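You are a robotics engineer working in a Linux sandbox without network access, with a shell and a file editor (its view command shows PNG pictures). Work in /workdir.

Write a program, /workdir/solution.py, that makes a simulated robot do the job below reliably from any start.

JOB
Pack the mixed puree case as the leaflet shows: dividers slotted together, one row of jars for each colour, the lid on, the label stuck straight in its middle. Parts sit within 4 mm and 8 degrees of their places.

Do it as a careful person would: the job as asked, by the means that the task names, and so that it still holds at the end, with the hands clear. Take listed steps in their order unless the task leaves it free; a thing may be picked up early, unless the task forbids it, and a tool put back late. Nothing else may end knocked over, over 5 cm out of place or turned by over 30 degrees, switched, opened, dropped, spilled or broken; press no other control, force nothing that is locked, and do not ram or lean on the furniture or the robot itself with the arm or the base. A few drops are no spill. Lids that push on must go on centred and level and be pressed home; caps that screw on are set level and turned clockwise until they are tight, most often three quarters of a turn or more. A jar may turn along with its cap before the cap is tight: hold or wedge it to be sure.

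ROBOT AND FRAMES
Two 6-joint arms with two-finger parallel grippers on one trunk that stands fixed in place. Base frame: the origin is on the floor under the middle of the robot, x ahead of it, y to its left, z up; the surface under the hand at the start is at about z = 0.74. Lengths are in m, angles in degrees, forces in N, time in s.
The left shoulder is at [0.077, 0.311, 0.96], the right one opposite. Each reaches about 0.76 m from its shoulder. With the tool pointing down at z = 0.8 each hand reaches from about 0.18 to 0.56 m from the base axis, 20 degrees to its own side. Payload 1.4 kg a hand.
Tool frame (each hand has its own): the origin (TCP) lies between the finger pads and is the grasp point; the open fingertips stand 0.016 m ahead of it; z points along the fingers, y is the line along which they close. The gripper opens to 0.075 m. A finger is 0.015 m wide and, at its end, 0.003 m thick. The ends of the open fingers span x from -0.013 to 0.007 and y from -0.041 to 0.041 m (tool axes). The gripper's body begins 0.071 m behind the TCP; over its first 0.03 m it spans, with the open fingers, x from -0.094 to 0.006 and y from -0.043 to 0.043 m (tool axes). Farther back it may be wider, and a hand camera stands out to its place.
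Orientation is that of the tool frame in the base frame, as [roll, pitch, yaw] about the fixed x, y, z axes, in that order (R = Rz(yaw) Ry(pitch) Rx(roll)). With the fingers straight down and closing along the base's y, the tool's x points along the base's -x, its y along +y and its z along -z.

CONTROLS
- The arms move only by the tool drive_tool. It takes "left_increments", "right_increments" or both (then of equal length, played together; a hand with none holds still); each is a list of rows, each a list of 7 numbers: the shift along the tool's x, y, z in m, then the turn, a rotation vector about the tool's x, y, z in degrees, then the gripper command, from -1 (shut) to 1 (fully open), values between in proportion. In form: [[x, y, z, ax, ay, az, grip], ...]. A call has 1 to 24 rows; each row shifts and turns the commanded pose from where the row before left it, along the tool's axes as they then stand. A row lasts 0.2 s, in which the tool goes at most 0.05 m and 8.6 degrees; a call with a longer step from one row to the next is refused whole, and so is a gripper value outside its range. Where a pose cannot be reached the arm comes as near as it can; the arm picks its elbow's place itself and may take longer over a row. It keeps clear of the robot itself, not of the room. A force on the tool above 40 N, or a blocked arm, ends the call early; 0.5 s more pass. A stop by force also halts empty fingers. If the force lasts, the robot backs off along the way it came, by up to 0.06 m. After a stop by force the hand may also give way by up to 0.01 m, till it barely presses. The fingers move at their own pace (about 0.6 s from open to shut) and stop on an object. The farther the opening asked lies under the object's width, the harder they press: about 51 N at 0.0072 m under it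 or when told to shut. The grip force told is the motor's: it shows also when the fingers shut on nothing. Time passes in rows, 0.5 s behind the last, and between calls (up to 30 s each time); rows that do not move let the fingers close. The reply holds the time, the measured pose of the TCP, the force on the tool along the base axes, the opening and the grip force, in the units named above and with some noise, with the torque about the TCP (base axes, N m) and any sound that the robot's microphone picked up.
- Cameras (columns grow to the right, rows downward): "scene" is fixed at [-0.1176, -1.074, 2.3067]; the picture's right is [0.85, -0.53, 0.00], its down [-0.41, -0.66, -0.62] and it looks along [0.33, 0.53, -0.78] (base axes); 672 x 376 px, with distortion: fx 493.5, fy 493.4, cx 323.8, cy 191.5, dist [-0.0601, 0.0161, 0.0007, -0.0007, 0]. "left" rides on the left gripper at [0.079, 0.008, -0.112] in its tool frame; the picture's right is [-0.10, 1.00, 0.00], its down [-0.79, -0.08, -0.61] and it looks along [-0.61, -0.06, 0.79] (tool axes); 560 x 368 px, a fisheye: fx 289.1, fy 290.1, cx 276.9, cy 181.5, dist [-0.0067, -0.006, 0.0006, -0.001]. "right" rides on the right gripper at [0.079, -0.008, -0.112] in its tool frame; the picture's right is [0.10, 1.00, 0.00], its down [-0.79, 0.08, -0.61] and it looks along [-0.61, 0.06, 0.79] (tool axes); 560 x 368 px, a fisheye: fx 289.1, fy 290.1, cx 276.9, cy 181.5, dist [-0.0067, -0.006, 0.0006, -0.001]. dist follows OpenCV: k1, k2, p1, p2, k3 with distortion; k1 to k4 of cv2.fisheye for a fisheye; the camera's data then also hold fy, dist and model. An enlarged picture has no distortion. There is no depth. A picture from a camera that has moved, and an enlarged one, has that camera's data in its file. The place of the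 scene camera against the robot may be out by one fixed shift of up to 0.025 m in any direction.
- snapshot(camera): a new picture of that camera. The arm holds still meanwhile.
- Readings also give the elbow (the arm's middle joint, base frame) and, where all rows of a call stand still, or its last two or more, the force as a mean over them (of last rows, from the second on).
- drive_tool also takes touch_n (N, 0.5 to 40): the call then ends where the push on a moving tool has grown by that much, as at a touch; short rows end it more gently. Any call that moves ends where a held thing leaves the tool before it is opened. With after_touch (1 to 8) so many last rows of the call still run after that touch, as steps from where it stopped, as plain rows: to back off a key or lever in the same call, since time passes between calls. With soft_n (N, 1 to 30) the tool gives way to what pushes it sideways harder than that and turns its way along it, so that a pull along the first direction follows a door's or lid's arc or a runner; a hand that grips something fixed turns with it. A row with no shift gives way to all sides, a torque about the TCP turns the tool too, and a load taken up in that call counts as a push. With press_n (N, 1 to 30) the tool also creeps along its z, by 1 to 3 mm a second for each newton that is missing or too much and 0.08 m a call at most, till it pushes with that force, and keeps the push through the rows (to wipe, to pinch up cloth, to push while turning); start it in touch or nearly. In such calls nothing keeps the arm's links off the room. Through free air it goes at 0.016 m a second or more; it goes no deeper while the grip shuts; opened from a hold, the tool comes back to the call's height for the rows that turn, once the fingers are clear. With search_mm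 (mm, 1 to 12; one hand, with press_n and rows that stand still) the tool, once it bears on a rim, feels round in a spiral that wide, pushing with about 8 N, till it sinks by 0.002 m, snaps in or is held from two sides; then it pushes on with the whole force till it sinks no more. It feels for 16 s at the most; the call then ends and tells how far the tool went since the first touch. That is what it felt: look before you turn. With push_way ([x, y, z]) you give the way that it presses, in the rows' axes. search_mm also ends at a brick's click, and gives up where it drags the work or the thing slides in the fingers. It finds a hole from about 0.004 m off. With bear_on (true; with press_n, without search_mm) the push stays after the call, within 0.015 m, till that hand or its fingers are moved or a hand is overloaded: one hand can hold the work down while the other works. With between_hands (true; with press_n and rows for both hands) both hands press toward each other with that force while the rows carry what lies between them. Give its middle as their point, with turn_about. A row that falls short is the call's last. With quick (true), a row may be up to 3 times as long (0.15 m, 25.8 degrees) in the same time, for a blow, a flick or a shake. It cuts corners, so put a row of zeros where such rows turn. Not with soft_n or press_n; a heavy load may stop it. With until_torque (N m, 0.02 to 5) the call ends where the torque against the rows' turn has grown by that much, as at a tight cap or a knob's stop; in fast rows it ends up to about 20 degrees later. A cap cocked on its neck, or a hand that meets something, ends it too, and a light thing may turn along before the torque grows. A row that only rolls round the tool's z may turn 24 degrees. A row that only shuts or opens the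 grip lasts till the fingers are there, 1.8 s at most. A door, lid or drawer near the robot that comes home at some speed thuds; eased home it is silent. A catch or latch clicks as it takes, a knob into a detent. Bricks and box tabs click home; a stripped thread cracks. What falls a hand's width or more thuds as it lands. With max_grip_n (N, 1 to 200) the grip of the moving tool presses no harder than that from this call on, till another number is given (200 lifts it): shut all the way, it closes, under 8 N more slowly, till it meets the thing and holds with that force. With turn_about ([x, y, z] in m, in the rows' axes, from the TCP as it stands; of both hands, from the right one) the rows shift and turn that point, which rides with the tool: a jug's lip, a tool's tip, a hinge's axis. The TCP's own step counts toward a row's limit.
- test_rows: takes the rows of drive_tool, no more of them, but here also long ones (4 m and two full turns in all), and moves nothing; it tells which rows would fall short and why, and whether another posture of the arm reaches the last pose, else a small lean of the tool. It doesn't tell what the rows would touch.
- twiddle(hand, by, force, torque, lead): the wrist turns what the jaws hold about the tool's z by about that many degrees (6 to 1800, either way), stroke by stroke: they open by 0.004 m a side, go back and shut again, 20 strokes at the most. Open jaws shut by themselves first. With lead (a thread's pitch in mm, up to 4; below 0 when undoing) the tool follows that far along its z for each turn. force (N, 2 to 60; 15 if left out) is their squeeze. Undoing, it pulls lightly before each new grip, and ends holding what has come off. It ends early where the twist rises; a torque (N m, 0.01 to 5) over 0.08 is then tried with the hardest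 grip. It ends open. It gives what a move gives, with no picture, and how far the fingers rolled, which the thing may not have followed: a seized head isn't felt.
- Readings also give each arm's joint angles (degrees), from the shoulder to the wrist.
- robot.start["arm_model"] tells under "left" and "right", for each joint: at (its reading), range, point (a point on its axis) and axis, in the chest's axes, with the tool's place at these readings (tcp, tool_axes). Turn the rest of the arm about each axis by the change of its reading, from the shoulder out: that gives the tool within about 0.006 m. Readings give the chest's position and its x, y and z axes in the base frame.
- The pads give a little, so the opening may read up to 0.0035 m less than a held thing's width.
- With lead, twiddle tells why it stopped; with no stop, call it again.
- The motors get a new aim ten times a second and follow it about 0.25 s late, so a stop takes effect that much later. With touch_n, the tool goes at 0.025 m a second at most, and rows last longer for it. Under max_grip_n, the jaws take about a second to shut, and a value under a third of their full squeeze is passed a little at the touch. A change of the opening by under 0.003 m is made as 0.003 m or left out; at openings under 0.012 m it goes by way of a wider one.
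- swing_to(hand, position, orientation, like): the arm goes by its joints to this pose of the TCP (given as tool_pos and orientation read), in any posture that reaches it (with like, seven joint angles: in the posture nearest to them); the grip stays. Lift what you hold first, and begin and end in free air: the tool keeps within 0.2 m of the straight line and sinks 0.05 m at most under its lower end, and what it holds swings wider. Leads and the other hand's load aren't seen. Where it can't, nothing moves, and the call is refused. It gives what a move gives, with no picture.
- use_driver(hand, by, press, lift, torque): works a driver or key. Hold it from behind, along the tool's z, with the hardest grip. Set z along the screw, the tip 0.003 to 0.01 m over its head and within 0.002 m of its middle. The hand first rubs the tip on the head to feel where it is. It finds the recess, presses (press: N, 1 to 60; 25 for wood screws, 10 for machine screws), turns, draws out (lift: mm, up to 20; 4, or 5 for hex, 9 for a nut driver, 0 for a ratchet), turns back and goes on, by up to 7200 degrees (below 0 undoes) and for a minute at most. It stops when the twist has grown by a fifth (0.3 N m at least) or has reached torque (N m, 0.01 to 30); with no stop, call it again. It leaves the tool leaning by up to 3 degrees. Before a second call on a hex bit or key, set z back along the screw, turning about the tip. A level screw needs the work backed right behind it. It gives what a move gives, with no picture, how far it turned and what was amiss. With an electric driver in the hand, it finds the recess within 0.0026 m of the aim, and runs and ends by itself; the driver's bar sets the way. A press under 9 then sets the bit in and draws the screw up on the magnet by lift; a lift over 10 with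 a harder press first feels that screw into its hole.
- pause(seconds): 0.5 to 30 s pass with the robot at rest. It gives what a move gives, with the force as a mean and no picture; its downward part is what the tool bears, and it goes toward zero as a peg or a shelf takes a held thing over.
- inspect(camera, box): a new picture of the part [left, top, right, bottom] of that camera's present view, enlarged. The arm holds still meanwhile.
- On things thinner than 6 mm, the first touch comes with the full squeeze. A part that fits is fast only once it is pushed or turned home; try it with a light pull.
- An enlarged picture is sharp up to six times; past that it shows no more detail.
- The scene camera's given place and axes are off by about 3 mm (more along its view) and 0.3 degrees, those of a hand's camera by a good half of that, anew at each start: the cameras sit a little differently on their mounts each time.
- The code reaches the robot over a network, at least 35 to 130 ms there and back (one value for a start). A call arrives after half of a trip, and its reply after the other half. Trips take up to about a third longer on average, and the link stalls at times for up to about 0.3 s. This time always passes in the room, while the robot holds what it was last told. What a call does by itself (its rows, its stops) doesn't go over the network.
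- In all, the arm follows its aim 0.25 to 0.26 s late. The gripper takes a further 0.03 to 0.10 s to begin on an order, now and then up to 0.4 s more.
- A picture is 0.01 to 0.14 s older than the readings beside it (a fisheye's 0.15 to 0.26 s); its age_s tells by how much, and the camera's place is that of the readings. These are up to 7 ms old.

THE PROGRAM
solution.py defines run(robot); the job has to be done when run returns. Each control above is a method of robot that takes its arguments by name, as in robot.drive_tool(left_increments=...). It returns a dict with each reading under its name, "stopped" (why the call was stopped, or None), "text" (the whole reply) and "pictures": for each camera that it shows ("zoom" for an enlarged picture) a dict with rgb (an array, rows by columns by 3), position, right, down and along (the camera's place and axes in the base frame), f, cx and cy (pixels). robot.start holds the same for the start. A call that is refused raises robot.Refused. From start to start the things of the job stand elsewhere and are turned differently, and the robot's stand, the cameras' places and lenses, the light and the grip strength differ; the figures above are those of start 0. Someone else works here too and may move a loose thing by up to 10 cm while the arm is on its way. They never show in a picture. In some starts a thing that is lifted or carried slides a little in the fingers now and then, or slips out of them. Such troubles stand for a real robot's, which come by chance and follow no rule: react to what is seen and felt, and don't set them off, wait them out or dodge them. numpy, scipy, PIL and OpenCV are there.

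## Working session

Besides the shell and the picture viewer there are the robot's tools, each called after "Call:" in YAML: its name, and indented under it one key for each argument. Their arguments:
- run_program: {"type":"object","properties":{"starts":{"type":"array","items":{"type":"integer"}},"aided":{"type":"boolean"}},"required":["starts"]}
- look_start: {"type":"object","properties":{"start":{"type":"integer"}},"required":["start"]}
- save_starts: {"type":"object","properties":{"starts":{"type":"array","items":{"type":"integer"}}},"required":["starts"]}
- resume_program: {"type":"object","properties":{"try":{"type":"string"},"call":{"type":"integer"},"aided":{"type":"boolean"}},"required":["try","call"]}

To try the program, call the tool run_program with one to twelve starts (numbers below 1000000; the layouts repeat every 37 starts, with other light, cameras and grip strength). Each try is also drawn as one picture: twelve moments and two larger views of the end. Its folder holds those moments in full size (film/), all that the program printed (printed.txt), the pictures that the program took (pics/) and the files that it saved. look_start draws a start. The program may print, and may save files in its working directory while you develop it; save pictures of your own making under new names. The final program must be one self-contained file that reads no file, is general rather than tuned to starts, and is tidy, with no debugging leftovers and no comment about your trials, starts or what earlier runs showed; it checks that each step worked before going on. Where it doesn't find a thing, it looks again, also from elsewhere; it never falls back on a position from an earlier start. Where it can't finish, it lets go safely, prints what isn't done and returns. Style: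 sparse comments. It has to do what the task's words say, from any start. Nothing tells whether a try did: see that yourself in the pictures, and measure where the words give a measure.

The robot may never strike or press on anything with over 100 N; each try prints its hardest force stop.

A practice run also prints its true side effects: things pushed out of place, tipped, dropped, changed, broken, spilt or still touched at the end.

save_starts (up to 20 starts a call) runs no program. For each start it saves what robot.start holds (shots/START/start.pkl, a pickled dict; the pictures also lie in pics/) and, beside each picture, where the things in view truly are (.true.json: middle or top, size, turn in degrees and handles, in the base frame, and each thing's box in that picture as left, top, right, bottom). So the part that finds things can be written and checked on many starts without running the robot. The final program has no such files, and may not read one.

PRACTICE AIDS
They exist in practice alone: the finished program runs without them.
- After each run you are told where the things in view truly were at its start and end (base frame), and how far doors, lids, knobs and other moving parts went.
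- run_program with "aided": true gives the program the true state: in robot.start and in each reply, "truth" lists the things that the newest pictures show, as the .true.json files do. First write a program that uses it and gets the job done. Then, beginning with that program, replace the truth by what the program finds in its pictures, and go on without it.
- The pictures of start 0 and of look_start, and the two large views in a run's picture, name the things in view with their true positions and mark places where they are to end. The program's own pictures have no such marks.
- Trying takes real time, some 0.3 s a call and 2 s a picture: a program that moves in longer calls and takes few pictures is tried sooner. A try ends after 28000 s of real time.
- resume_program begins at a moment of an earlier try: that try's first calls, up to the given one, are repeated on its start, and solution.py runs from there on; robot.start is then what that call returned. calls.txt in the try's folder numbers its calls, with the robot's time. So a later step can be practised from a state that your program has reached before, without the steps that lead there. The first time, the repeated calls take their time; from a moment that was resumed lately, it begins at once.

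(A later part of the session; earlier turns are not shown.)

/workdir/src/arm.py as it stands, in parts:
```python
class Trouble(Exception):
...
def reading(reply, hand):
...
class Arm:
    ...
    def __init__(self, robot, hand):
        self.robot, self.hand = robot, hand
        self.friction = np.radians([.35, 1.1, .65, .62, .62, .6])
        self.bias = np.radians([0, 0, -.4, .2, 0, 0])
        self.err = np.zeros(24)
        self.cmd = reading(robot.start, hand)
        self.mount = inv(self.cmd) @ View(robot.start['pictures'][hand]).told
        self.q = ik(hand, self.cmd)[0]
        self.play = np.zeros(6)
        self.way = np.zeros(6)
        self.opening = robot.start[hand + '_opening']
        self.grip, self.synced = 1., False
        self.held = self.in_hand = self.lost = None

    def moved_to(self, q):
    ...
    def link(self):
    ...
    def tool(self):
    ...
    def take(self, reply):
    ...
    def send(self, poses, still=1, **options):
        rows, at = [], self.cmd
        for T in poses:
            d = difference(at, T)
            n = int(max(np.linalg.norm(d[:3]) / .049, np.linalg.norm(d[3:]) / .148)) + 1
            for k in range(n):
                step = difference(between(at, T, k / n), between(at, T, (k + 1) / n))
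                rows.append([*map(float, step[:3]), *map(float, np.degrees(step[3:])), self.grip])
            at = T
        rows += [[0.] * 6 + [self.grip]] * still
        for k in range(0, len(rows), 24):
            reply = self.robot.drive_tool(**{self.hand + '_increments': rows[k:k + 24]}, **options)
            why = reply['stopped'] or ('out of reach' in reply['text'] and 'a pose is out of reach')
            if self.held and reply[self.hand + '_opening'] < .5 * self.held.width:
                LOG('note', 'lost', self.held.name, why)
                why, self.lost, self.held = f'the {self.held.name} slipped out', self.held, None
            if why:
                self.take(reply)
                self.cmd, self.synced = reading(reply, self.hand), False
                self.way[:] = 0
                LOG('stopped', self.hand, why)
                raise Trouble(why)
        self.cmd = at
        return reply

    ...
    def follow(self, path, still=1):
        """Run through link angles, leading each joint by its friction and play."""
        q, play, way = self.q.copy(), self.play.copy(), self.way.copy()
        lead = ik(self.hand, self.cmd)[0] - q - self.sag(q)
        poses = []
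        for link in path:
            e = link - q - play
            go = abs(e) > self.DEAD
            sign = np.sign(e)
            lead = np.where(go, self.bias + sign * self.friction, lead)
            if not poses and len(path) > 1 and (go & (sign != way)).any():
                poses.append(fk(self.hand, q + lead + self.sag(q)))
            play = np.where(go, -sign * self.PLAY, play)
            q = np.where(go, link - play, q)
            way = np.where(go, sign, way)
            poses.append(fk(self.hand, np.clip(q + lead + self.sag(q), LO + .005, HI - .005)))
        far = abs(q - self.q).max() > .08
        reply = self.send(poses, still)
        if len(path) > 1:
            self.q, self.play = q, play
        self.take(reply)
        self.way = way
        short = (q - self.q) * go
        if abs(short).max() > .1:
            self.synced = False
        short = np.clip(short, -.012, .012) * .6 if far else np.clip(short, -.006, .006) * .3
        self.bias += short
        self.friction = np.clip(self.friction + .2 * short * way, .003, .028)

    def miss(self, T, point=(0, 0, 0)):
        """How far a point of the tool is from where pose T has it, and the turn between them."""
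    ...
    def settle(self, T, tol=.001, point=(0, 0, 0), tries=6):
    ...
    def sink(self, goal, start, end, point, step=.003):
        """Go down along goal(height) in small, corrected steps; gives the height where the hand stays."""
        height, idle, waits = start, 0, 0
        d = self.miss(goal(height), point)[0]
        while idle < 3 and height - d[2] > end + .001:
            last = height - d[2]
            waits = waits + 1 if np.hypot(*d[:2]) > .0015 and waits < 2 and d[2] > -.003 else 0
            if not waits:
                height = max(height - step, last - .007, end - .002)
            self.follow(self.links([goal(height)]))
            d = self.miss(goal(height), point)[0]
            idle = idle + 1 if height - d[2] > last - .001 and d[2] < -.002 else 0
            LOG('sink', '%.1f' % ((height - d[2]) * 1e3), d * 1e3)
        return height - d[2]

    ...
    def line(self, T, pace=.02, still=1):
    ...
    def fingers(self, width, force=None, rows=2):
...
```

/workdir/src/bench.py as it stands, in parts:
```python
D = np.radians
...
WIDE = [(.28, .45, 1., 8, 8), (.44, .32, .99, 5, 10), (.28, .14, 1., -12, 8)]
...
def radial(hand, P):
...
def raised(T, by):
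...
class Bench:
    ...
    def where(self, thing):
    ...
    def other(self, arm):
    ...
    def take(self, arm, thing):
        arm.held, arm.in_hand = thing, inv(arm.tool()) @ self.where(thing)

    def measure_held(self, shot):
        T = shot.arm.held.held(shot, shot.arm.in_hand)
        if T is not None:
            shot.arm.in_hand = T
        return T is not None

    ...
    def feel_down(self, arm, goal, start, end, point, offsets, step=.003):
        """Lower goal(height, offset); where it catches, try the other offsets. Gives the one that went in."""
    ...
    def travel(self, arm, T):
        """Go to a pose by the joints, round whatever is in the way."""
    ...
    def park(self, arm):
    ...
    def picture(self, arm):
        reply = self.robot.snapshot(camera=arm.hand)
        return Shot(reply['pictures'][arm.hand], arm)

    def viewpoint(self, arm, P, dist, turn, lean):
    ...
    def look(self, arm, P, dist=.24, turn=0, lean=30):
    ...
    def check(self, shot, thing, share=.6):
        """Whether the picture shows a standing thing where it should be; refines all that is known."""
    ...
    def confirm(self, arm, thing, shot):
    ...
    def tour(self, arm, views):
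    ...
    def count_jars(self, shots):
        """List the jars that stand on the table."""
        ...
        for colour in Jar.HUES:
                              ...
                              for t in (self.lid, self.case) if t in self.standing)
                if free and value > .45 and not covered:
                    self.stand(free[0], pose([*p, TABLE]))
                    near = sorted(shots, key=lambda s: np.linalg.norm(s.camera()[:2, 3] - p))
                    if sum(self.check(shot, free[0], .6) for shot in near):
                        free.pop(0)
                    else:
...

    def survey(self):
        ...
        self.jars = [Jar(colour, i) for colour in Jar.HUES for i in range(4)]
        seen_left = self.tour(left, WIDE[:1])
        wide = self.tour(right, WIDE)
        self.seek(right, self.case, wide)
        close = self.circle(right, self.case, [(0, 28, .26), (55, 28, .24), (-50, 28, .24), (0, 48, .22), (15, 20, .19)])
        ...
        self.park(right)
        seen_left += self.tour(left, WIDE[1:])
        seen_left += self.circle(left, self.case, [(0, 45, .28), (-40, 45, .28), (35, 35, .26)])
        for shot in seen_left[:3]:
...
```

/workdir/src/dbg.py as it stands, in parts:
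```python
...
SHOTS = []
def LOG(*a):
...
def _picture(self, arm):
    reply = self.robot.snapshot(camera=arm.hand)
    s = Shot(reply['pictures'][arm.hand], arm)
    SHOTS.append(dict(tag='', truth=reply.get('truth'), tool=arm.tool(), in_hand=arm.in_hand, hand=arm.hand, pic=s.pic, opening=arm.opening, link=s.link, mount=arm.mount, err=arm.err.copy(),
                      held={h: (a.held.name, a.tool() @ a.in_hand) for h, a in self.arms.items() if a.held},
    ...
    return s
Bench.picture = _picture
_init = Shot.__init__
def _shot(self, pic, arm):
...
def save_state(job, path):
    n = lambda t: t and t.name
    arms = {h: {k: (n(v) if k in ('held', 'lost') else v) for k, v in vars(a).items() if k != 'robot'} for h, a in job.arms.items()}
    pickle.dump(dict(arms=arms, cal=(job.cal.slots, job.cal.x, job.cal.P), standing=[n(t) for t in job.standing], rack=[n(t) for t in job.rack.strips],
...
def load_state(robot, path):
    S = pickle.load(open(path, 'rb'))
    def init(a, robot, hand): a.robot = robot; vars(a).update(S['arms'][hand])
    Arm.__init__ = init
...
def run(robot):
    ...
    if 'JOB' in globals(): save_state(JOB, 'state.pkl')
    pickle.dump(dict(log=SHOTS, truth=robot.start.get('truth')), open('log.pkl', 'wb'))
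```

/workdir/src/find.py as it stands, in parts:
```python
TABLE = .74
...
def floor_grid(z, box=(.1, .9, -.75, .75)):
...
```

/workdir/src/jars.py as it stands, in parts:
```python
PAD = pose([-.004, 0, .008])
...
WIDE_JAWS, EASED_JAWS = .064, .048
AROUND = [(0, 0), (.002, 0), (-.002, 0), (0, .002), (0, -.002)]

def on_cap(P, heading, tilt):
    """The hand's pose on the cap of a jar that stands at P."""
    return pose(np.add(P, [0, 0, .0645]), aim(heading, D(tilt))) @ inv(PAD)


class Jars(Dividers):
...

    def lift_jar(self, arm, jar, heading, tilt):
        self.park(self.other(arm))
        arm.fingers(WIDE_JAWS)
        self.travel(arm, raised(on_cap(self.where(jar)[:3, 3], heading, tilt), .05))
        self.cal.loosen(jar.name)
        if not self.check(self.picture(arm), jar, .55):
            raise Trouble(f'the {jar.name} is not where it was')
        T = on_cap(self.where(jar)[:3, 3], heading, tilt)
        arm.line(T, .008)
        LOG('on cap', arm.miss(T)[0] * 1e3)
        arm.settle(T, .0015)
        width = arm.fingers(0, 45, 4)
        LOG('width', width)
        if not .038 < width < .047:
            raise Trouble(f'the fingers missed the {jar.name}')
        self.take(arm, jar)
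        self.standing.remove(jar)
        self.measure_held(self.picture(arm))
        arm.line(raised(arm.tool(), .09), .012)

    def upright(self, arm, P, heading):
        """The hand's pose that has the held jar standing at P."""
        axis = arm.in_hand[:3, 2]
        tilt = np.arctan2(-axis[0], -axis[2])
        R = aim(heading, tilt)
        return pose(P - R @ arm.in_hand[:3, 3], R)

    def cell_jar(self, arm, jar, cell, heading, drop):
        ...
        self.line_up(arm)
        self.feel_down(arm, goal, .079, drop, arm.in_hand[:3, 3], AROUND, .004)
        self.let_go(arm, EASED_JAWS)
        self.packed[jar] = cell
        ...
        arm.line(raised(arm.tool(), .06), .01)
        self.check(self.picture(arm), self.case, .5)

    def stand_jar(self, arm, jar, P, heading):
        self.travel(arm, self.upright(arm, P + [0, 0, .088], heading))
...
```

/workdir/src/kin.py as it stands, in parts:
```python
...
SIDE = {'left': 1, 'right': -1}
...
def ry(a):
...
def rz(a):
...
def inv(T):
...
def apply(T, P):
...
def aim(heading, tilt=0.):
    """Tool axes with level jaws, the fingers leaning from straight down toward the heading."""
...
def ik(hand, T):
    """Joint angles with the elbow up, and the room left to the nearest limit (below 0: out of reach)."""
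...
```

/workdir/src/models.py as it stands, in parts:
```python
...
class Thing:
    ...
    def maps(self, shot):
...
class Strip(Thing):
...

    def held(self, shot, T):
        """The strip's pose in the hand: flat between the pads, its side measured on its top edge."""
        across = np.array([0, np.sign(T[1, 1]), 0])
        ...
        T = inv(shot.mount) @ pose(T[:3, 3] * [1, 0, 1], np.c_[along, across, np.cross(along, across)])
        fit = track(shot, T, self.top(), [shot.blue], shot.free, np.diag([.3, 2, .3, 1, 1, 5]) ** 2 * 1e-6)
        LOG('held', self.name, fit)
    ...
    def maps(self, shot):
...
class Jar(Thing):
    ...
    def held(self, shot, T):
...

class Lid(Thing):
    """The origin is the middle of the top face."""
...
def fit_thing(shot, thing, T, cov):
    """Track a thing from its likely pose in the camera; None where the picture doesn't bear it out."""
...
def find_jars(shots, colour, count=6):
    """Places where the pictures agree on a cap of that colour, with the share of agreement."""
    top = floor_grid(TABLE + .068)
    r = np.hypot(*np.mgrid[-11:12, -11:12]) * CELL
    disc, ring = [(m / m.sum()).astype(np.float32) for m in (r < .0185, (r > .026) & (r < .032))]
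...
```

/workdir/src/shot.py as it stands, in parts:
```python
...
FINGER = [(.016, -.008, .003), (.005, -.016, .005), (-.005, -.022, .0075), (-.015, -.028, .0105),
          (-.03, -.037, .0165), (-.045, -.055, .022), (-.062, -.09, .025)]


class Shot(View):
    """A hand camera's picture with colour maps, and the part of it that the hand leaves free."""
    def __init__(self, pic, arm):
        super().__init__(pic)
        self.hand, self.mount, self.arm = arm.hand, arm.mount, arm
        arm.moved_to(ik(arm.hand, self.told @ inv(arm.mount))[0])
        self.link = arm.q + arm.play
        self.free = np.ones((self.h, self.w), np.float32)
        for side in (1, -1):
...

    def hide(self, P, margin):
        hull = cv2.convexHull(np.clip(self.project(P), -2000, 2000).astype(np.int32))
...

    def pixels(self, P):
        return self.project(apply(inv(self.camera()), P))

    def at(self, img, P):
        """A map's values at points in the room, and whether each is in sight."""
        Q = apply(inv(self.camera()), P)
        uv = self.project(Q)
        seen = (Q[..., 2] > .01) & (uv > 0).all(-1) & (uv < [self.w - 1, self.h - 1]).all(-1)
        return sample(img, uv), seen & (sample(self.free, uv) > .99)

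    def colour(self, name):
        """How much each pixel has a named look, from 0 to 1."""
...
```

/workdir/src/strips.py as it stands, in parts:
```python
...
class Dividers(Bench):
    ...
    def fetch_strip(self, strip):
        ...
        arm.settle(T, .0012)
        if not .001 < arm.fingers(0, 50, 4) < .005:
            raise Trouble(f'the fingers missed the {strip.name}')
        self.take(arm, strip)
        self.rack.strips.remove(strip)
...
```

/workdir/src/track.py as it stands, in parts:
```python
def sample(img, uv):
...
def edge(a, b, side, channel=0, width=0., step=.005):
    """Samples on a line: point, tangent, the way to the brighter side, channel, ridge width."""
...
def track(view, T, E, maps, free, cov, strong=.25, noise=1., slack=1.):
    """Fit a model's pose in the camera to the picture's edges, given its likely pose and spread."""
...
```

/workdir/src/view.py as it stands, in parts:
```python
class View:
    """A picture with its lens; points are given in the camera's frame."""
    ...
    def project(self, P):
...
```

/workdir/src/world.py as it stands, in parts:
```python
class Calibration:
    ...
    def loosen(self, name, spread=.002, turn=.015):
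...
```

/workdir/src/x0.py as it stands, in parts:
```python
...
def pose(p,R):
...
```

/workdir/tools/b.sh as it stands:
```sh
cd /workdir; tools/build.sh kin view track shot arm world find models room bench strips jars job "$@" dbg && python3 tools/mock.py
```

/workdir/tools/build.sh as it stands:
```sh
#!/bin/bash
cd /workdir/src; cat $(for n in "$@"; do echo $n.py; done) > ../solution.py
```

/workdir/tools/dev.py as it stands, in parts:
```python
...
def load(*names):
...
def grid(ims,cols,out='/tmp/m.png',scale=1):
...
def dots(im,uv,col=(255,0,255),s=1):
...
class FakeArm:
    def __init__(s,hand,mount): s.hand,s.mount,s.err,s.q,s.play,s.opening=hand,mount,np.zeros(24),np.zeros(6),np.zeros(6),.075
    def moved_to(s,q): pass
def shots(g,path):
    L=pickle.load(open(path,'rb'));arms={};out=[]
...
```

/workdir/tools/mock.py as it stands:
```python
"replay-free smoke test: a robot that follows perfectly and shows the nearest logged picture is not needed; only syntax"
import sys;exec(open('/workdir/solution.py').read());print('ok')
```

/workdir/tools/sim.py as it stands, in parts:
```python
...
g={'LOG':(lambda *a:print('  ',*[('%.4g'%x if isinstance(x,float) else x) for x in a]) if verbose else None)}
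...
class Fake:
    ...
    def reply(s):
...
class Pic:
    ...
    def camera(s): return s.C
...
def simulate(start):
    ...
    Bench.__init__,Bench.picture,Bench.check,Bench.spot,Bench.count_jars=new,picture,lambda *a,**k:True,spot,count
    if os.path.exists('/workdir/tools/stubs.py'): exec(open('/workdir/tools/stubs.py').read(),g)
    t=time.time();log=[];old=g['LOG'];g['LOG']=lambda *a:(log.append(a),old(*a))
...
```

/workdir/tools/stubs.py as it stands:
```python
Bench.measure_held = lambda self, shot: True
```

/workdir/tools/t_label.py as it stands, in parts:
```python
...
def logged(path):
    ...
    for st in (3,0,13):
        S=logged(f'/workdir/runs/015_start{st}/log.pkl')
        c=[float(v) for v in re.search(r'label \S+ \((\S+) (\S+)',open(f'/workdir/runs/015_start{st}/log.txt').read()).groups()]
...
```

View /tmp/m.png

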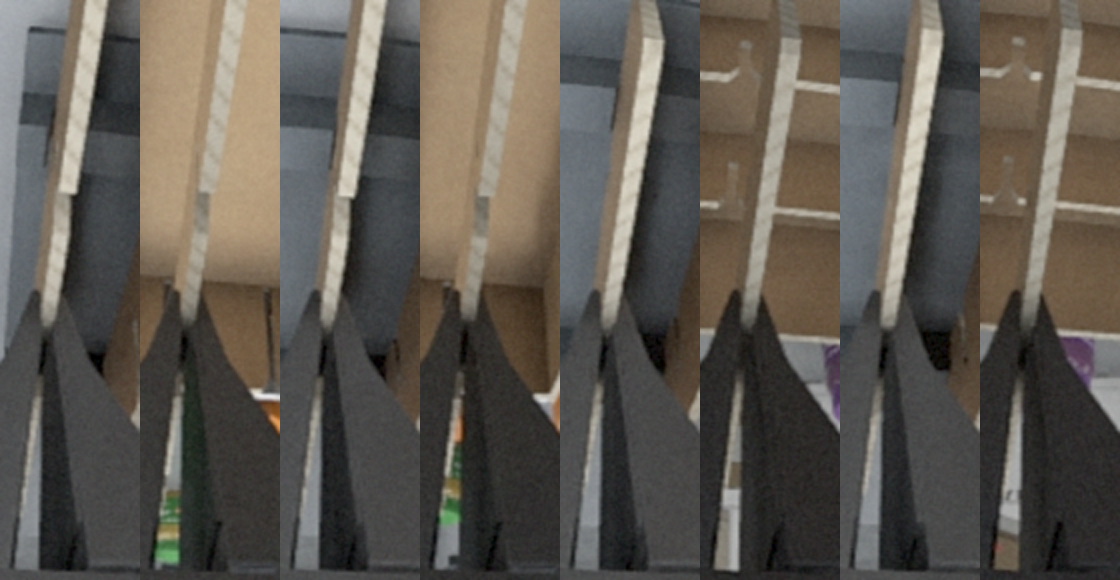

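```bash
cd /workdir/tools && cat > t_fing.py <<'E'
from t_label import *
np.set_printoptions(precision=1)
def finger_edges(half):
    E=[]
    for s in (1,-1):
        for (z0,b0,t0),(z1,b1,t1) in zip(FINGER[:4],FINGER[1:5]):
            E.append(edge([.006,s*(half+t0),z0],[.006,s*(half+t1),z1],[0,s,0],step=.002))
            E.append(edge([b0,s*half,z0],[b1,s*half,z1],[0,-s,0],step=.002))
    return np.concatenate(E)
ims=[]
for path in sys.argv[1:]:
  S=logged('/workdir/runs/'+path+'/log.pkl')
  for hand in SIDE:
    sh=[s for s in S[:20] if s.hand==hand and s.arm.opening>.074][:4]
    img=np.log(np.median([s.rgb.mean(2) for s in sh],0)+.08).astype(np.float32);s=sh[0]
    E=finger_edges(.0375)
    f=track(s,inv(s.mount),E,[img],np.ones_like(img),np.diag([2,2,2,3,3,3])**2*1e-6,.2,slack=1.5)
    print(path,hand,f['count'],len(E),f['shift'][:3]*1e3,np.degrees(f['shift'][3:]),f['miss'][:len(E)//2] if len(ims)<2 else '')
    big=cv2.resize(np.clip(np.exp(img)*160,0,255).astype(np.uint8),None,fx=3,fy=3,interpolation=cv2.INTER_CUBIC);big=np.dstack([big]*3)
    dots(big,s.project(apply(f['T'],E[:,:3])),(255,255,0),3);ims.append(big[390:840,360:1320])
grid(ims[:2],1)
E
python3 t_fing.py 029_start0 029_start16 029_start1
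```

```text
029_start0 left 94 94 [ 1.3  0.2 -2.3] [ 0.  0. -0.] [ 0.  -0.1  0.   0.1  0.1 -0.6 -0.4 -0.5 -0.3 -0.2 -0.2 -0.1 -0.3 -0.4 -0.6 -1.   0.1 -0.   0.1 -0.   0.  -1.3 -1.4 -1.2 -0.9 -0.5 -0.   0.1  0.2 -0.  -0.1 -0.4 -0.  -0.1  0.   0.1  0.2  0.2  0.1
 -0.3 -0.1 -0.3 -0.2 -0.4 -0.1  0.  -0.1]
029_start0 right 94 94 [-0.3 -0.5 -6.1] [-0.  0.  0.] [ 0.4  0.4  0.4  0.4  0.4 -1.5 -1.4 -1.3 -1.2 -0.7 -0.7  0.5  0.2 -0.1 -0.3 -0.6 -0.4 -0.3 -0.4 -0.5 -0.2 -0.8 -0.9 -0.7 -0.3  0.3 -0.1  0.  -0.1  0.2  0.3  0.   0.3  0.1 -0.   0.1  0.3  0.3  0.5
  0.2  0.5  0.5  0.7  0.8  0.9  0.9  1.1]
029_start16 left 91 94 [ 3.3 -0.6 -6.8] [-0.  0.  0.] 
029_start16 right 94 94 [ 2.  -2.8 -4.4] [0.  0.1 0. ] 
029_start1 left 94 94 [-0.6  1.2 -2.5] [ 0.  0. -0.] 
029_start1 right 94 94 [ 0.9 -0.9 -3.7] [ 0.1  0.  -0. ] 
```

View /tmp/m.png

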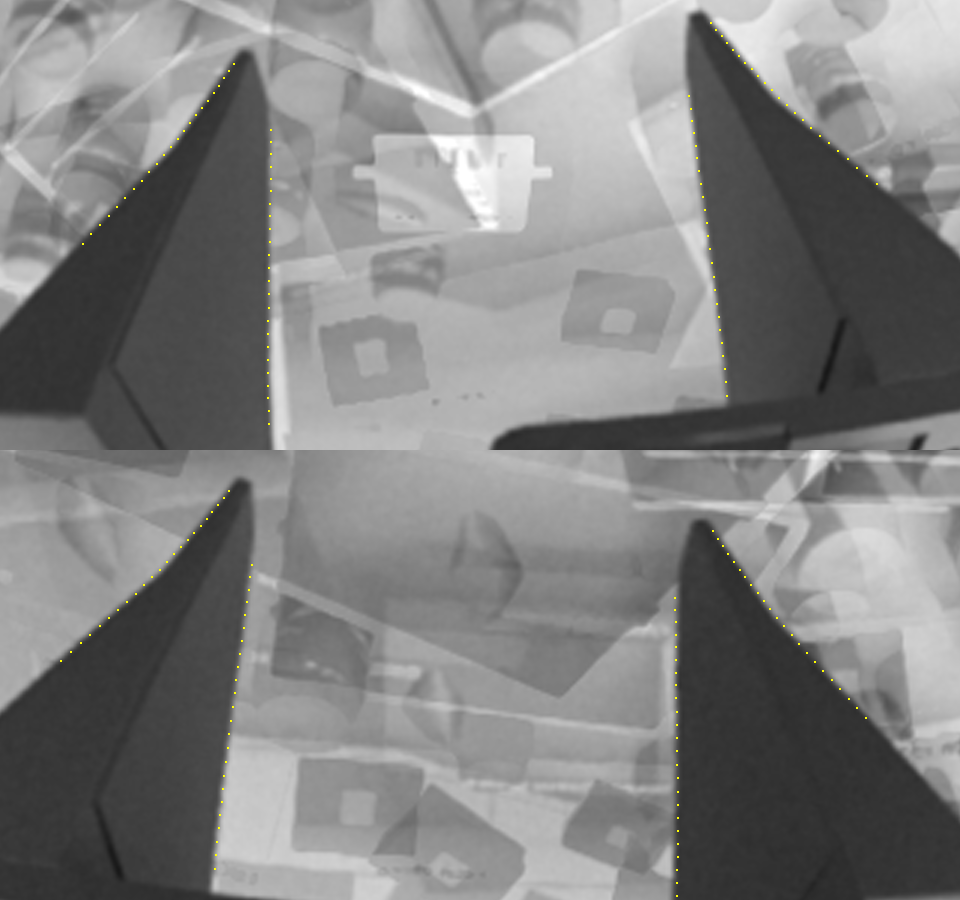

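```bash
cd /workdir/tools && cat > t_fing2.py <<'E'
from t_label import *
np.set_printoptions(precision=2)
def finger_edges(half):
    E=[]
    for s in (1,-1):
        for (z0,b0,t0),(z1,b1,t1) in zip(FINGER[:4],FINGER[1:5]):
            E.append(edge([.006,s*(half+t0),z0],[.006,s*(half+t1),z1],[0,s,0],step=.002))
            E.append(edge([b0,s*half,z0],[b1,s*half,z1],[0,-s,0],step=.002))
    return np.concatenate(E)
class R: pass
out={h:[] for h in SIDE};ms={h:[] for h in SIDE}
for st in range(20):
  r=R();r.start=pickle.load(open(f'/workdir/shots/{st}/start.pkl','rb'))
  for hand in SIDE:
    a=Arm(r,hand);s=Shot(r.start['pictures'][hand],a)
    img=s.rgb.mean(2)
    E=finger_edges(.0375)
    f=track(s,inv(s.mount)@pose([.002,0,-.004]),E,[img],np.ones_like(img),np.diag([4,4,4,3,3,3])**2*1e-6,.15,slack=1.5)
    d=(s.mount@f['T'])[:3,3]*1e3;out[hand].append(d);ms[hand].append(f['miss'])
    if st in(0,1,16) or f['count']<80: print(st,hand,f['count'],d,s.mount[:3,3]*1e3,a.opening)
for h in SIDE:
    o=np.array(out[h]);print(h,o.mean(0),o.std(0),(o@s.mount[:3,:3]).std(0));print(np.mean(ms[h],0).round(1))
E
python3 t_fing2.py
```

```text
0 left 85 [ 1.55  0.18 -2.28] [  79.13    7.87 -111.94] 0.075
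0 right 84 [-0.29 -0.47 -5.67] [  78.95   -8.18 -112.23] 0.075
1 left 84 [-0.33  1.13 -2.34] [  78.79    8.15 -112.1 ] 0.075
1 right 91 [ 0.94 -0.86 -3.32] [  78.97   -8.03 -112.76] 0.075
3 right 76 [-1.04 -1.24 -0.98] [  78.94   -7.91 -112.31] 0.0749
5 right 70 [-3.4  -1.03  0.46] [  78.77   -7.54 -112.31] 0.075
11 left 75 [ 1.72 -4.44 -3.49] [  79.19    7.22 -111.65] 0.075
16 left 89 [ 3.52 -0.7  -6.72] [  79.08    8.12 -111.92] 0.075
16 right 89 [ 2.13 -2.82 -4.  ] [  78.82   -7.99 -112.62] 0.075
left [ 0.23 -0.29 -2.53] [1.52 1.24 1.96] [1.2  1.24 2.17]
[ 0.3  0.3  0.3  0.3  0.4 -0.4 -0.2 -0.3 -0.2  0.1  0.2  0.4 -0.1 -0.3 -0.4 -0.6  0.2  0.2  0.2  0.1  0.1 -1.  -1.3 -1.  -0.7 -0.5  0.2 -0.1 -0.1  0.1 -0.2 -0.4 -0.3 -0.2 -0.1  0.   0.1 -0.   0.3
  0.1 -0.2  0.1  0.  -0.1 -0.1 -0.1 -0.2  0.8  0.8  0.5  0.6  0.7 -1.1 -0.5 -0.5 -0.4 -0.3 -0.2  0.7  0.5  0.4  0.2 -0.   0.   0.3  0.2  0.1  0.  -0.4 -0.8 -0.7 -0.4 -0.1  0.1 -0.1 -0.   0.2  0.3
  0.2  0.2  0.1  0.1  0.2  0.2  0.3  0.3  0.6  0.6  0.7  0.7  0.6  0.5  0.6  0.3]
right [ 0.02 -1.   -2.49] [1.84 0.8  1.89] [0.78 1.19 2.36]
[ 0.6  0.6  0.6  0.6  0.7 -0.9 -0.8 -0.7 -0.5 -0.4 -0.3  0.7  0.6  0.2 -0.1 -0.3 -0.1 -0.   0.1  0.4  0.3 -0.7 -0.6  0.1  0.4  0.   0.3  0.3  0.4  0.5  0.6  0.1  0.4  0.5  0.3  0.7  0.7  0.5  0.6
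  0.5  0.6  0.7  0.8  0.9  0.8  0.9  0.9  0.9  0.5  0.2  0.5  0.4 -0.2 -0.4 -0.3 -0.   0.2 -0.1  0.4  0.  -0.3 -0.4 -0.6  0.2  0.3  0.1  0.1  0.1 -0.6 -1.1 -0.8 -0.4 -0.5  0.   0.2  0.2  0.1  0.1
 -0.3 -0.2 -0.2 -0.1 -0.2  0.   0.1  0.   0.1  0.1 -0.1 -0.  -0.2 -0.1 -0.2 -0.1]
```

```bash
cd /workdir/tools && cat > t_tmp.py <<'E'
from t_label import *
np.set_printoptions(precision=3)
for hand in SIDE:
  M=[]
  for st in range(20):
    s=pickle.load(open(f'/workdir/shots/{st}/start.pkl','rb'));T=inv(reading(s,hand))@View(s['pictures'][hand]).told
    M.append(np.r_[T[:3,3]*1e3,Rot.from_matrix(T[:3,:3]).as_euler('xyz',degrees=True)])
  M=np.array(M);print(hand,M.mean(0),M.std(0))
print({k:v for k,v in s['pictures']['left'].items() if k!='rgb'})
E
python3 t_tmp.py
```

```text
left [  78.869    7.767 -111.763  -37.736   -0.011   95.603] [0.248 0.256 0.217 0.066 0.05  0.062]
right [  79.126   -7.738 -112.372  -37.728   -0.018   84.417] [0.341 0.223 0.276 0.063 0.068 0.074]
{'position': array([0.225, 0.148, 1.089]), 'right': array([0.079, 0.997, 0.006]), 'down': array([ 0.779, -0.066,  0.624]), 'along': array([ 0.622, -0.045, -0.782]), 'f': 289.1, 'cx': 276.9, 'cy': 181.5, 'fy': 290.1, 'dist': array([-0.007, -0.006,  0.001, -0.001]), 'model': 'fisheye', 'age_s': 0.228}
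```

```bash
cd /workdir/tools && python3 - <<'E'
import pickle,numpy as np
np.set_printoptions(precision=7)
s=pickle.load(open('/workdir/shots/3/start.pkl','rb'));p=s['pictures']['left'];print(p['position'],p['right'],s['left_tool_pos'],s['left_orientation'],s['left_joint angles'])
L=pickle.load(open('/workdir/runs/029_start0/log.pkl','rb'))['log'];print(L[5]['pic']['position'],L[5]['pic']['right'])
E
```

```text
[0.2125 0.4273 1.0863] [0.0855 0.9964 0.0077] [0.2913, 0.4212, 0.9743] [179.6, -0.3, -179.3] [-23.6, 6.4, 0.0, 99.2, 74.5, 90.5, -22.9]
[ 0.4767 -0.1982  1.0138] [-0.9995 -0.0307  0.0058]
```

```bash
cd /workdir/tools && cat > t_cnt.py <<'E'
from t_label import *
def show(path,a,b):
    S=logged('/workdir/runs/'+path+'/log.pkl');sh=S[a:b]
    for s in sh: s.arm.err=[x.e['err'] for x in S[:b+1] if x.hand==s.hand][-1]
    for c in Jar.HUES:
        row=[]
        for v,p,n in find_jars(sh,c,6):
            if v<.3: continue
            J=Jar(c,0);sc=[]
            for s in sh:
                f=fit_thing(s,J,inv(s.camera())@pose([*p,TABLE]),np.diag([5,5,1.5,10,10,1])**2*1e-6)
                if f: sc.append(f['share'])
            sc=np.sort(sc)[::-1]
            row.append('%.2f(%d,%d) n%d %s'%(v,*(p*1e3),n,(sc[:3]*100).astype(int)))
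        print(path,c[0],' | '.join(row))
for arg in sys.argv[1:]:
    p,a,b=arg.split(':');show(p,int(a),int(b))
E
python3 t_cnt.py 029_start16:0:18 029_start16:79:91 029_start0:0:18 029_start1:0:18
```

```text
029_start16 p 0.92(430,96) n7 [100 100  95] | 0.90(565,60) n9 [100 100  89] | 0.90(346,378) n5 [94 92 90] | 0.85(583,417) n2 [100 100 100]
029_start16 g 0.96(448,411) n5 [88 79 74] | 0.95(388,252) n6 [85 78 73] | 0.93(553,147) n5 [100  79  77] | 0.87(658,-98) n9 [75 75 71] | 0.67(568,663) n1 [62 59 59]
029_start16 o 0.88(346,150) n6 [100 100  98] | 0.85(643,36) n8 [95 92 91] | 0.83(550,279) n4 [100 100 100] | 0.81(349,-65) n6 [100 100 100] | 0.68(640,-548) n3 [46 33 30] | 0.63(589,-365) n4 [28 26 25]
029_start16 p 0.81(550,-74) n8 [46 43 40] | 0.80(550,-128) n7 [38 37 36] | 0.76(535,-17) n9 [40 34 29] | 0.72(550,-185) n5 [38 34 31]
029_start16 g 0.88(490,-74) n9 [50 45 45] | 0.88(661,-95) n6 [76 71 64] | 0.87(493,-185) n5 [42 32 30] | 0.80(490,-17) n8 [44 43 42] | 0.67(535,657) n1 [44 39 32]
029_start16 o 0.89(346,150) n5 [100 100 100] | 0.85(646,36) n9 [100 100 100] | 0.84(544,282) n2 [100 100 100] | 0.84(349,-65) n4 [100 100 100] | 0.65(643,-551) n4 [31 23 17] | 0.59(592,-368) n4 [26 23 18]
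029_start0 p 0.90(358,258) n6 [97 93 93] | 0.89(349,-53) n6 [100 100  92] | 0.88(583,363) n3 [100 100  92] | 0.88(652,-29) n8 [96 87 82] | 0.33(607,-41) n13 [36 27 25]
029_start0 g 0.95(472,402) n5 [95 80 77] | 0.95(439,270) n6 [86 77 76] | 0.92(544,171) n6 [95 87 84] | 0.92(553,264) n4 [81 73 73] | 0.67(568,711) n1 [100  61  59]
029_start0 o 0.88(349,117) n7 [100 100 100] | 0.86(385,369) n6 [100 100 100] | 0.86(457,102) n9 [100 100 100] | 0.85(643,195) n4 [100 100  95] | 0.72(586,-500) n3 [26 21 21] | 0.66(628,-320) n2 [25 21 21]
029_start1 p 0.92(430,312) n6 [100  97  93] | 0.90(562,168) n7 [100 100  89] | 0.89(283,402) n3 [97 93 91] | 0.86(610,426) n3 [100  87  79]
029_start1 g 0.94(421,441) n5 [86 77 74] | 0.92(340,168) n6 [85 76 76] | 0.92(553,63) n9 [100  91  75] | 0.91(304,75) n5 [100  90  84] | 0.69(463,705) n2 [68 65 59]
029_start1 o 0.86(448,171) n6 [100 100 100] | 0.86(265,267) n3 [100 100 100] | 0.85(394,66) n8 [100 100  97] | 0.81(265,-17) n4 [100 100 100] | 0.67(547,-485) n3 [30 29 25] | 0.64(544,-299) n7 [30 19]
```

```bash
cd /workdir && python3 - <<'E'
p='/workdir/src/shot.py';s=open(p).read()
s=s.replace("""        self.hand, self.mount, self.arm = arm.hand, arm.mount, arm
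        arm.moved_to(ik(arm.hand, self.told @ inv(arm.mount))[0])
        self.link = arm.q + arm.play
""","""        self.hand, self.arm, self.link = arm.hand, arm, arm.link()
""")
s=s.replace("""    def hide(self, P, margin):""","""    @property
    def mount(self):
        return self.arm.mount

    def hide(self, P, margin):""")
s+='''

def true_mount(shots):
    """The camera's pose on the hand, from the outline of the open fingers in some pictures."""
    E = []
    for s in (1, -1):
        for (z0, b0, t0), (z1, b1, t1) in zip(FINGER[:4], FINGER[1:]):
            E.append(edge([.006, s * (.0375 + t0), z0], [.006, s * (.0375 + t1), z1], [0, s, 0], step=.002))
            E.append(edge([b0, s * .0375, z0], [b1, s * .0375, z1], [0, -s, 0], step=.002))
    E = np.concatenate(E)
    E[:, :3] += OUTLINE_SHIFT
    grey = np.median([shot.rgb.mean(2) for shot in shots], 0)
    fit = track(shots[0], inv(shots[0].mount), E, [grey], np.ones_like(grey), np.diag([3, 3, 3, 3, 3, 3]) ** 2 * 1e-6, .15, slack=1.5)
    LOG('mount', shots[0].hand, fit)
    return inv(fit['T']) if fit and fit['share'] > .7 else shots[0].mount


def slide(before, after, P):
    """How points P of a held thing (tool axes) have slid between the pads from one picture to the next."""
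    def texture(shot, blur):
        grey = np.log(shot.rgb.mean(2) + .08)
        return cv2.GaussianBlur(grey, (0, 0), blur) - cv2.GaussianBlur(grey, (0, 0), 3 * blur)

    def values(shot, img, moves):
        Q = np.array([apply(inv(shot.mount) @ pose([x, 0, z], ry(a)), P) for x, z, a in moves])
        v = np.tanh(sample(img, shot.project(Q)) / .1)
        v -= v.mean(1, keepdims=True)
        return v / (np.linalg.norm(v, axis=1, keepdims=True) + 1e-6)
    P = P[before.in_sight(apply(inv(before.mount), P))[1]]
    best, grid = np.zeros(3), np.mgrid[-4:5, -4:5, -4:5].reshape(3, -1).T * [.002, .002, .06]
    for blur, span in ((3, 1), (1.6, .35), (.8, .1)):
        moves = np.r_[[[0, 0, 0]], best + span * grid]
        match = values(after, texture(after, blur), moves) @ values(before, texture(before, blur), moves[:1])[0]
        best = moves[np.argmax(match)]
    LOG('slide', best * [1e3, 1e3, 57.3], match[0], match.max())
    if match.max() < .3:
        return None
    return pose([best[0], 0, best[1]], ry(best[2])) if match.max() > match[0] + .06 else pose()
'''
s=s.replace("""        Q = apply(inv(self.camera()), P)
        uv = self.project(Q)
        seen = (Q[..., 2] > .01) & (uv > 0).all(-1) & (uv < [self.w - 1, self.h - 1]).all(-1)
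        return sample(img, uv), seen & (sample(self.free, uv) > .99)
""","""        uv, seen = self.in_sight(apply(inv(self.camera()), P))
        return sample(img, uv), seen
""")
s=s.replace("""    def pixels(self, P):
        return self.project(apply(inv(self.camera()), P))
""","""    def in_sight(self, Q):
        uv = self.project(Q)
        inside = (Q[..., 2] > .01) & (uv > 0).all(-1) & (uv < [self.w - 1, self.h - 1]).all(-1)
        return uv, inside & (sample(self.free, uv) > .99)
""")
s=s.replace("""(-.045, -.055, .022), (-.062, -.09, .025)]
""","""(-.045, -.055, .022), (-.062, -.09, .025)]
OUTLINE_SHIFT = [.0001, -.0004, -.0025]
""")
open(p,'w').write(s)

p='/workdir/src/models.py';s=open(p).read()
s=s.replace("    def held(self, shot, T):\n        \"\"\"The strip's","    def held(self, first, shot, T):\n        \"\"\"The strip's")
s=s.replace("np.diag([.3, 2, .3, 1, 1, 5])","np.diag([.3, 1, .3, 1, 1, 5])")
a=s.index("    def held(self, shot, T):\n        fit = fit_thing");b=s.index("class Lid(")
s=s[:a]+'''    def held(self, first, shot, T):
        """The jar's pose in the hand, from how its print has moved since the first picture."""
        eye = apply(inv(T), shot.mount[:3, 3])
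        t, z = np.meshgrid(np.arctan2(eye[1], eye[0]) + np.linspace(-.85, .85, 26), np.arange(.005, .04, .0013))
        move = slide(first, shot, apply(T, np.c_[.0255 * np.cos(t.flat), .0255 * np.sin(t.flat), z.flat]))
        return None if move is None else move @ T

    def shows_cap(self, shot, T):
        """Whether the picture has the cap of this colour where pose T has it."""
        t = np.linspace(0, 2 * np.pi, 40, endpoint=False)
        out = np.c_[np.cos(t), np.sin(t), 0 * t]
        E = np.c_[.0213 * out + [0, 0, .0677], out @ rz(np.pi / 2).T, -out, np.ones(40), np.zeros(40)]
        spread = np.diag([2, 2, 1.5, 1, 1, 1]) ** 2 * 1e-6
        fit = track(shot, inv(shot.camera()) @ T, E, self.maps(shot), shot.free, spread, .12, 1.5, 1.2)
        hue, seen = shot.at(shot.colour(self.colour), apply(T, .014 * out + [0, 0, .068]))
        LOG('cap', self.name, fit, hue.mean(), seen.mean())
        return bool(fit) and fit['count'] >= 20 and fit['odd'] < 4 and seen.mean() > .6 and hue[seen].mean() > .6


'''+s[b:]
s=s.replace("    top = floor_grid(TABLE + .068)\n","    top = floor_grid(TABLE + .068, (.1, .85, -.62, .6))\n")
open(p,'w').write(s)

p='/workdir/src/arm.py';s=open(p).read()
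s=s.replace("""            if not waits:
                height = max(height - step, last - .007, end - .002)
""","""            height = max(min(height - step * (not waits), last), last - .006, end - .002)
""")
s=s.replace("""            lead = np.where(go, self.bias + sign * self.friction, lead)
""","""            care = np.where((sign != way) & (len(path) == 1), .75, 1)
            lead = np.where(go, self.bias + sign * self.friction * care, lead)
""")
s=s.replace("""        short = (q - self.q) * go
""","""        short = (q - self.q) * go * (care == 1)
""")
s=s.replace("self.held = self.in_hand = self.lost = None","self.held = self.in_hand = self.lost = self.first = None")
s=s.replace("""            if self.held and reply[self.hand + '_opening'] < .5 * self.held.width:""","""            if self.held and (reply[self.hand + '_opening'] < .5 * self.held.width or 'left the tool' in str(why)):""")
open(p,'w').write(s)

p='/workdir/src/bench.py';s=open(p).read()
s=s.replace("""        return Shot(reply['pictures'][arm.hand], arm)
""","""        arm.take(reply)
        return Shot(reply['pictures'][arm.hand], arm)
""")
s=s.replace("""        arm.held, arm.in_hand = thing, inv(arm.tool()) @ self.where(thing)
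""","""        T = inv(arm.tool()) @ self.where(thing)
        if isinstance(thing, Jar):
            T[1, 3] -= apply(T, [0, 0, .062])[1]
        arm.held, arm.in_hand, arm.first = thing, T, (self.picture(arm), T)
""")
s=s.replace("""        T = shot.arm.held.held(shot, shot.arm.in_hand)
        if T is not None:
            shot.arm.in_hand = T
""","""        arm = shot.arm
        T = arm.held.held(arm.first[0], shot, arm.first[1])
        if T is not None:
            arm.in_hand = T
""")
s=s.replace("""                if free and value > .45 and not covered:""","""                if free and value > .55 and not covered:""")
s=s.replace("""                    if sum(self.check(shot, free[0], .6) for shot in near):""","""                    if sum(self.check(shot, free[0], .62) for shot in near) > (value < .75):""")
s=s.replace("""        seen_left = self.tour(left, WIDE[:1])
        wide = self.tour(right, WIDE)
""","""        seen_left = self.tour(left, WIDE[::-1])
        wide = self.tour(right, WIDE)
        left.mount, right.mount = true_mount(seen_left), true_mount(wide)
""").replace("""        seen_left += self.tour(left, WIDE[1:])
""","")
open(p,'w').write(s)

p='/workdir/src/strips.py';s=open(p).read()
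s=s.replace("""        if not .001 < arm.fingers(0, 50, 4) < .005:
""","""        if not .001 < arm.fingers(0, 50, 4) < .005:
            arm.fingers(.02)
""").replace("        self.measure_held(self.picture(arm))\n","")
open(p,'w').write(s)

p='/workdir/src/jars.py';s=open(p).read()
s=s.replace("""    return pose(np.add(P, [0, 0, .0645]), aim(heading, D(tilt))) @ inv(PAD)""","""    lowest = min(.008 / np.cos(D(tilt)), .01 / np.sin(D(tilt)))
    return pose(np.add(P, [0, 0, .0562 + lowest]), aim(heading, D(tilt))) @ inv(PAD)""")
a=s.index("    def lift_jar(");b=s.index("    def upright(")
s=s[:a]+'''    def lift_jar(self, arm, jar, heading, tilt):
        self.park(self.other(arm))
        arm.fingers(WIDE_JAWS)
        P = self.where(jar)[:3, 3]
        shot = self.look(arm, P + [0, 0, .05], .19, np.degrees(heading - radial(arm.hand, P)), min(tilt + 25, 60))
        self.cal.loosen(jar.name)
        if not self.check(shot, jar, .55):
            raise Trouble(f'the {jar.name} is not where it was')
        self.travel(arm, raised(on_cap(self.where(jar)[:3, 3], heading, tilt), .035))
        arm.line(raised(on_cap(self.where(jar)[:3, 3], heading, tilt), .002), .008)
        self.cal.loosen(jar.name)
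        if not self.check(self.picture(arm), jar, .5):
            raise Trouble(f'the {jar.name} is not between the fingers')
        T = on_cap(self.where(jar)[:3, 3], heading, tilt)
        arm.settle(T, .0015)
        LOG('on cap', arm.miss(T)[0] * 1e3)
        width = arm.fingers(0, 50, 4)
        LOG('width', width)
        if not .04 < width < .047:
            arm.fingers(WIDE_JAWS, rows=3)
            raise Trouble(f'the fingers missed the cap of the {jar.name}')
        self.take(arm, jar)
        self.standing.remove(jar)
        arm.line(raised(arm.tool(), .09), .012)

'''+s[b:]
s=s.replace("""        self.feel_down(arm, goal, .079, drop, arm.in_hand[:3, 3], AROUND, .004)
""","""        inward = -np.sign(cell[:2, 3]) * (abs(cell[:2, 3]) > .05)
        self.feel_down(arm, goal, .08, .063, arm.in_hand[:3, 3], AROUND + .002 * inward, .004)
        self.feel_down(arm, goal, .06, drop, arm.in_hand[:3, 3], AROUND - .001 * inward, .004)
""")
s=s.replace("AROUND = [(0, 0), (.002, 0), (-.002, 0), (0, .002), (0, -.002)]","AROUND = .002 * np.array([(0, 0), (1, 1), (-1, -1), (1, -1), (-1, 1)])")
s=s.replace("""        self.check(self.picture(arm), self.case, .5)

""","""        shot = self.look(arm, self.where(jar)[:3, 3] + [0, 0, .068], .24, 0, 30)
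        self.confirm(arm, self.case, shot)
        if not jar.shows_cap(shot, self.where(jar)):
            raise Trouble(f'the {jar.name} is not seen in its cell')

""")
s=s.replace("""        if not self.check(self.picture(arm), jar):
            raise Trouble(f'the {jar.name} does not stand where it was put')
""","")
open(p,'w').write(s)

p='/workdir/src/dbg.py';s=open(p).read()
s=s.replace("""    s = Shot(reply['pictures'][arm.hand], arm)
    SHOTS.append(dict(""","""    arm.take(reply)
    s = Shot(reply['pictures'][arm.hand], arm)
    SHOTS.append(dict(read=reading(reply, arm.hand), """)
s=s.replace("_init = Shot.__init__","""MOVES = []
_follow = Arm.follow
def _f(self, path, *a, **k):
    q0, way = self.q.copy(), self.way.copy()
    _follow(self, path, *a, **k)
    MOVES.append(dict(hand=self.hand, k=len(SHOTS), n=len(path), q0=q0, way0=way, way=self.way.copy(), q=self.q.copy(), want=path[-1] - self.play, cmd=ik(self.hand, self.cmd)[0], w=self.held.weight if self.held else 0, bias=self.bias.copy(), fr=self.friction.copy()))
Arm.follow = _f
_init = Shot.__init__""")
s=s.replace("pickle.dump(dict(log=SHOTS,","pickle.dump(dict(log=SHOTS, moves=MOVES,")
s=s.replace("if k != 'robot'}","if k not in ('robot', 'first')}").replace("a.robot = robot; vars","a.robot = robot; a.first = None; vars")
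open(p,'w').write(s)
open('/workdir/tools/stubs.py','w').write("Bench.measure_held = lambda self, shot: True\ntrue_mount = lambda shots: shots[0].arm.mount\nJar.shows_cap = lambda *a: True\n")
p='/workdir/tools/dev.py';s=open(p).read()
s=s.replace("    def moved_to(s,q): pass\n","    def link(s): return s.q\n").replace("    g={}\n","    g={'LOG':lambda *a:None}\n")
open(p,'w').write(s)
E
tools/b.sh x3 && python3 tools/sim.py 0 16; cd tools; cat > t_tmp.py <<'E'
from t_label import *
np.set_printoptions(precision=1)
g['LOG']=lambda *a:print(*[('%.2f'%x if isinstance(x,(float,np.floating)) else x) for x in a if not isinstance(x,dict)],end=' ')
import time
for path in ('029_start0','029_start16'):
  S=logged('/workdir/runs/'+path+'/log.pkl');ref={}
  for k,s in enumerate(S):
    n=s.e['held'].get(s.hand,[''])[0]
    if 'jar' not in n: ref.pop(s.hand,None);continue
    if s.hand not in ref or ref[s.hand][0]!=n: ref[s.hand]=(n,s);continue
    a=ref[s.hand][1];t=time.time();Jar('green',0).held(a,s,a.e['in_hand']);print(k+1,n,'%.1fs'%(time.time()-t))
E
python3 t_tmp.py
```

```text
ok
0 [484. -66.] -89 ok | calls 592 pics 109 detours 0 drops [0, 0, 0, 0, 0, 0, 0, 0, 0, 0, 6, 9] 30s
16 [ 499. -128.] -86 ok | calls 588 pics 109 detours 0 drops [0, 0, 0, 0, 0, 0, 0, 0, 0, 0, 15, 9] 27s
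slide [ 0.6 -0.8 -0.7] 0.87 0.88 65 purple jar 3 0.2s
slide [ 0.2 -0.4 -0.3] 0.96 0.96 69 purple jar 1 0.1s
slide [ 0.2 -0.6  0. ] 0.97 0.97 76 purple jar 4 0.1s
slide [ 0.8 -0.8 -1.4] 0.49 0.51 80 purple jar 4 0.1s
slide [-1.1  4.4 -0.7] 0.85 0.85 51 purple jar 1 0.1s
slide [ 0.2 -0.4 -0.3] 0.95 0.95 55 purple jar 4 0.1s
slide [ 0.2 -0.4 -0.3] 0.92 0.92 59 purple jar 2 0.1s
slide [0. 0. 0.] 0.92 0.92 63 purple jar 3 0.1s
slide [ 0.2 -0.2 -0.3] 0.96 0.96 67 green jar 2 0.1s
slide [0. 0. 0.] 0.97 0.97 71 green jar 3 0.1s
slide [ 0.2 -5.5  9.6] 0.20 0.90 73 green jar 3 0.1s
slide [-1.8 -2.  15.5] 0.10 0.89 75 green jar 3 0.1s
slide [ 0.5 -0.8 -1.5] 0.89 0.89 79 green jar 1 0.1s
```

```bash
cd /workdir && python3 - <<'E'
p='/workdir/src/shot.py';s=open(p).read()
s=s.replace("        best = moves[np.argmax(match)]\n","        best = moves[np.argmax(match - .015 * ((moves / [.004, .004, .1]) ** 2).sum(1))]\n")
open(p,'w').write(s)
E
tools/b.sh x3
```

```text
ok
```

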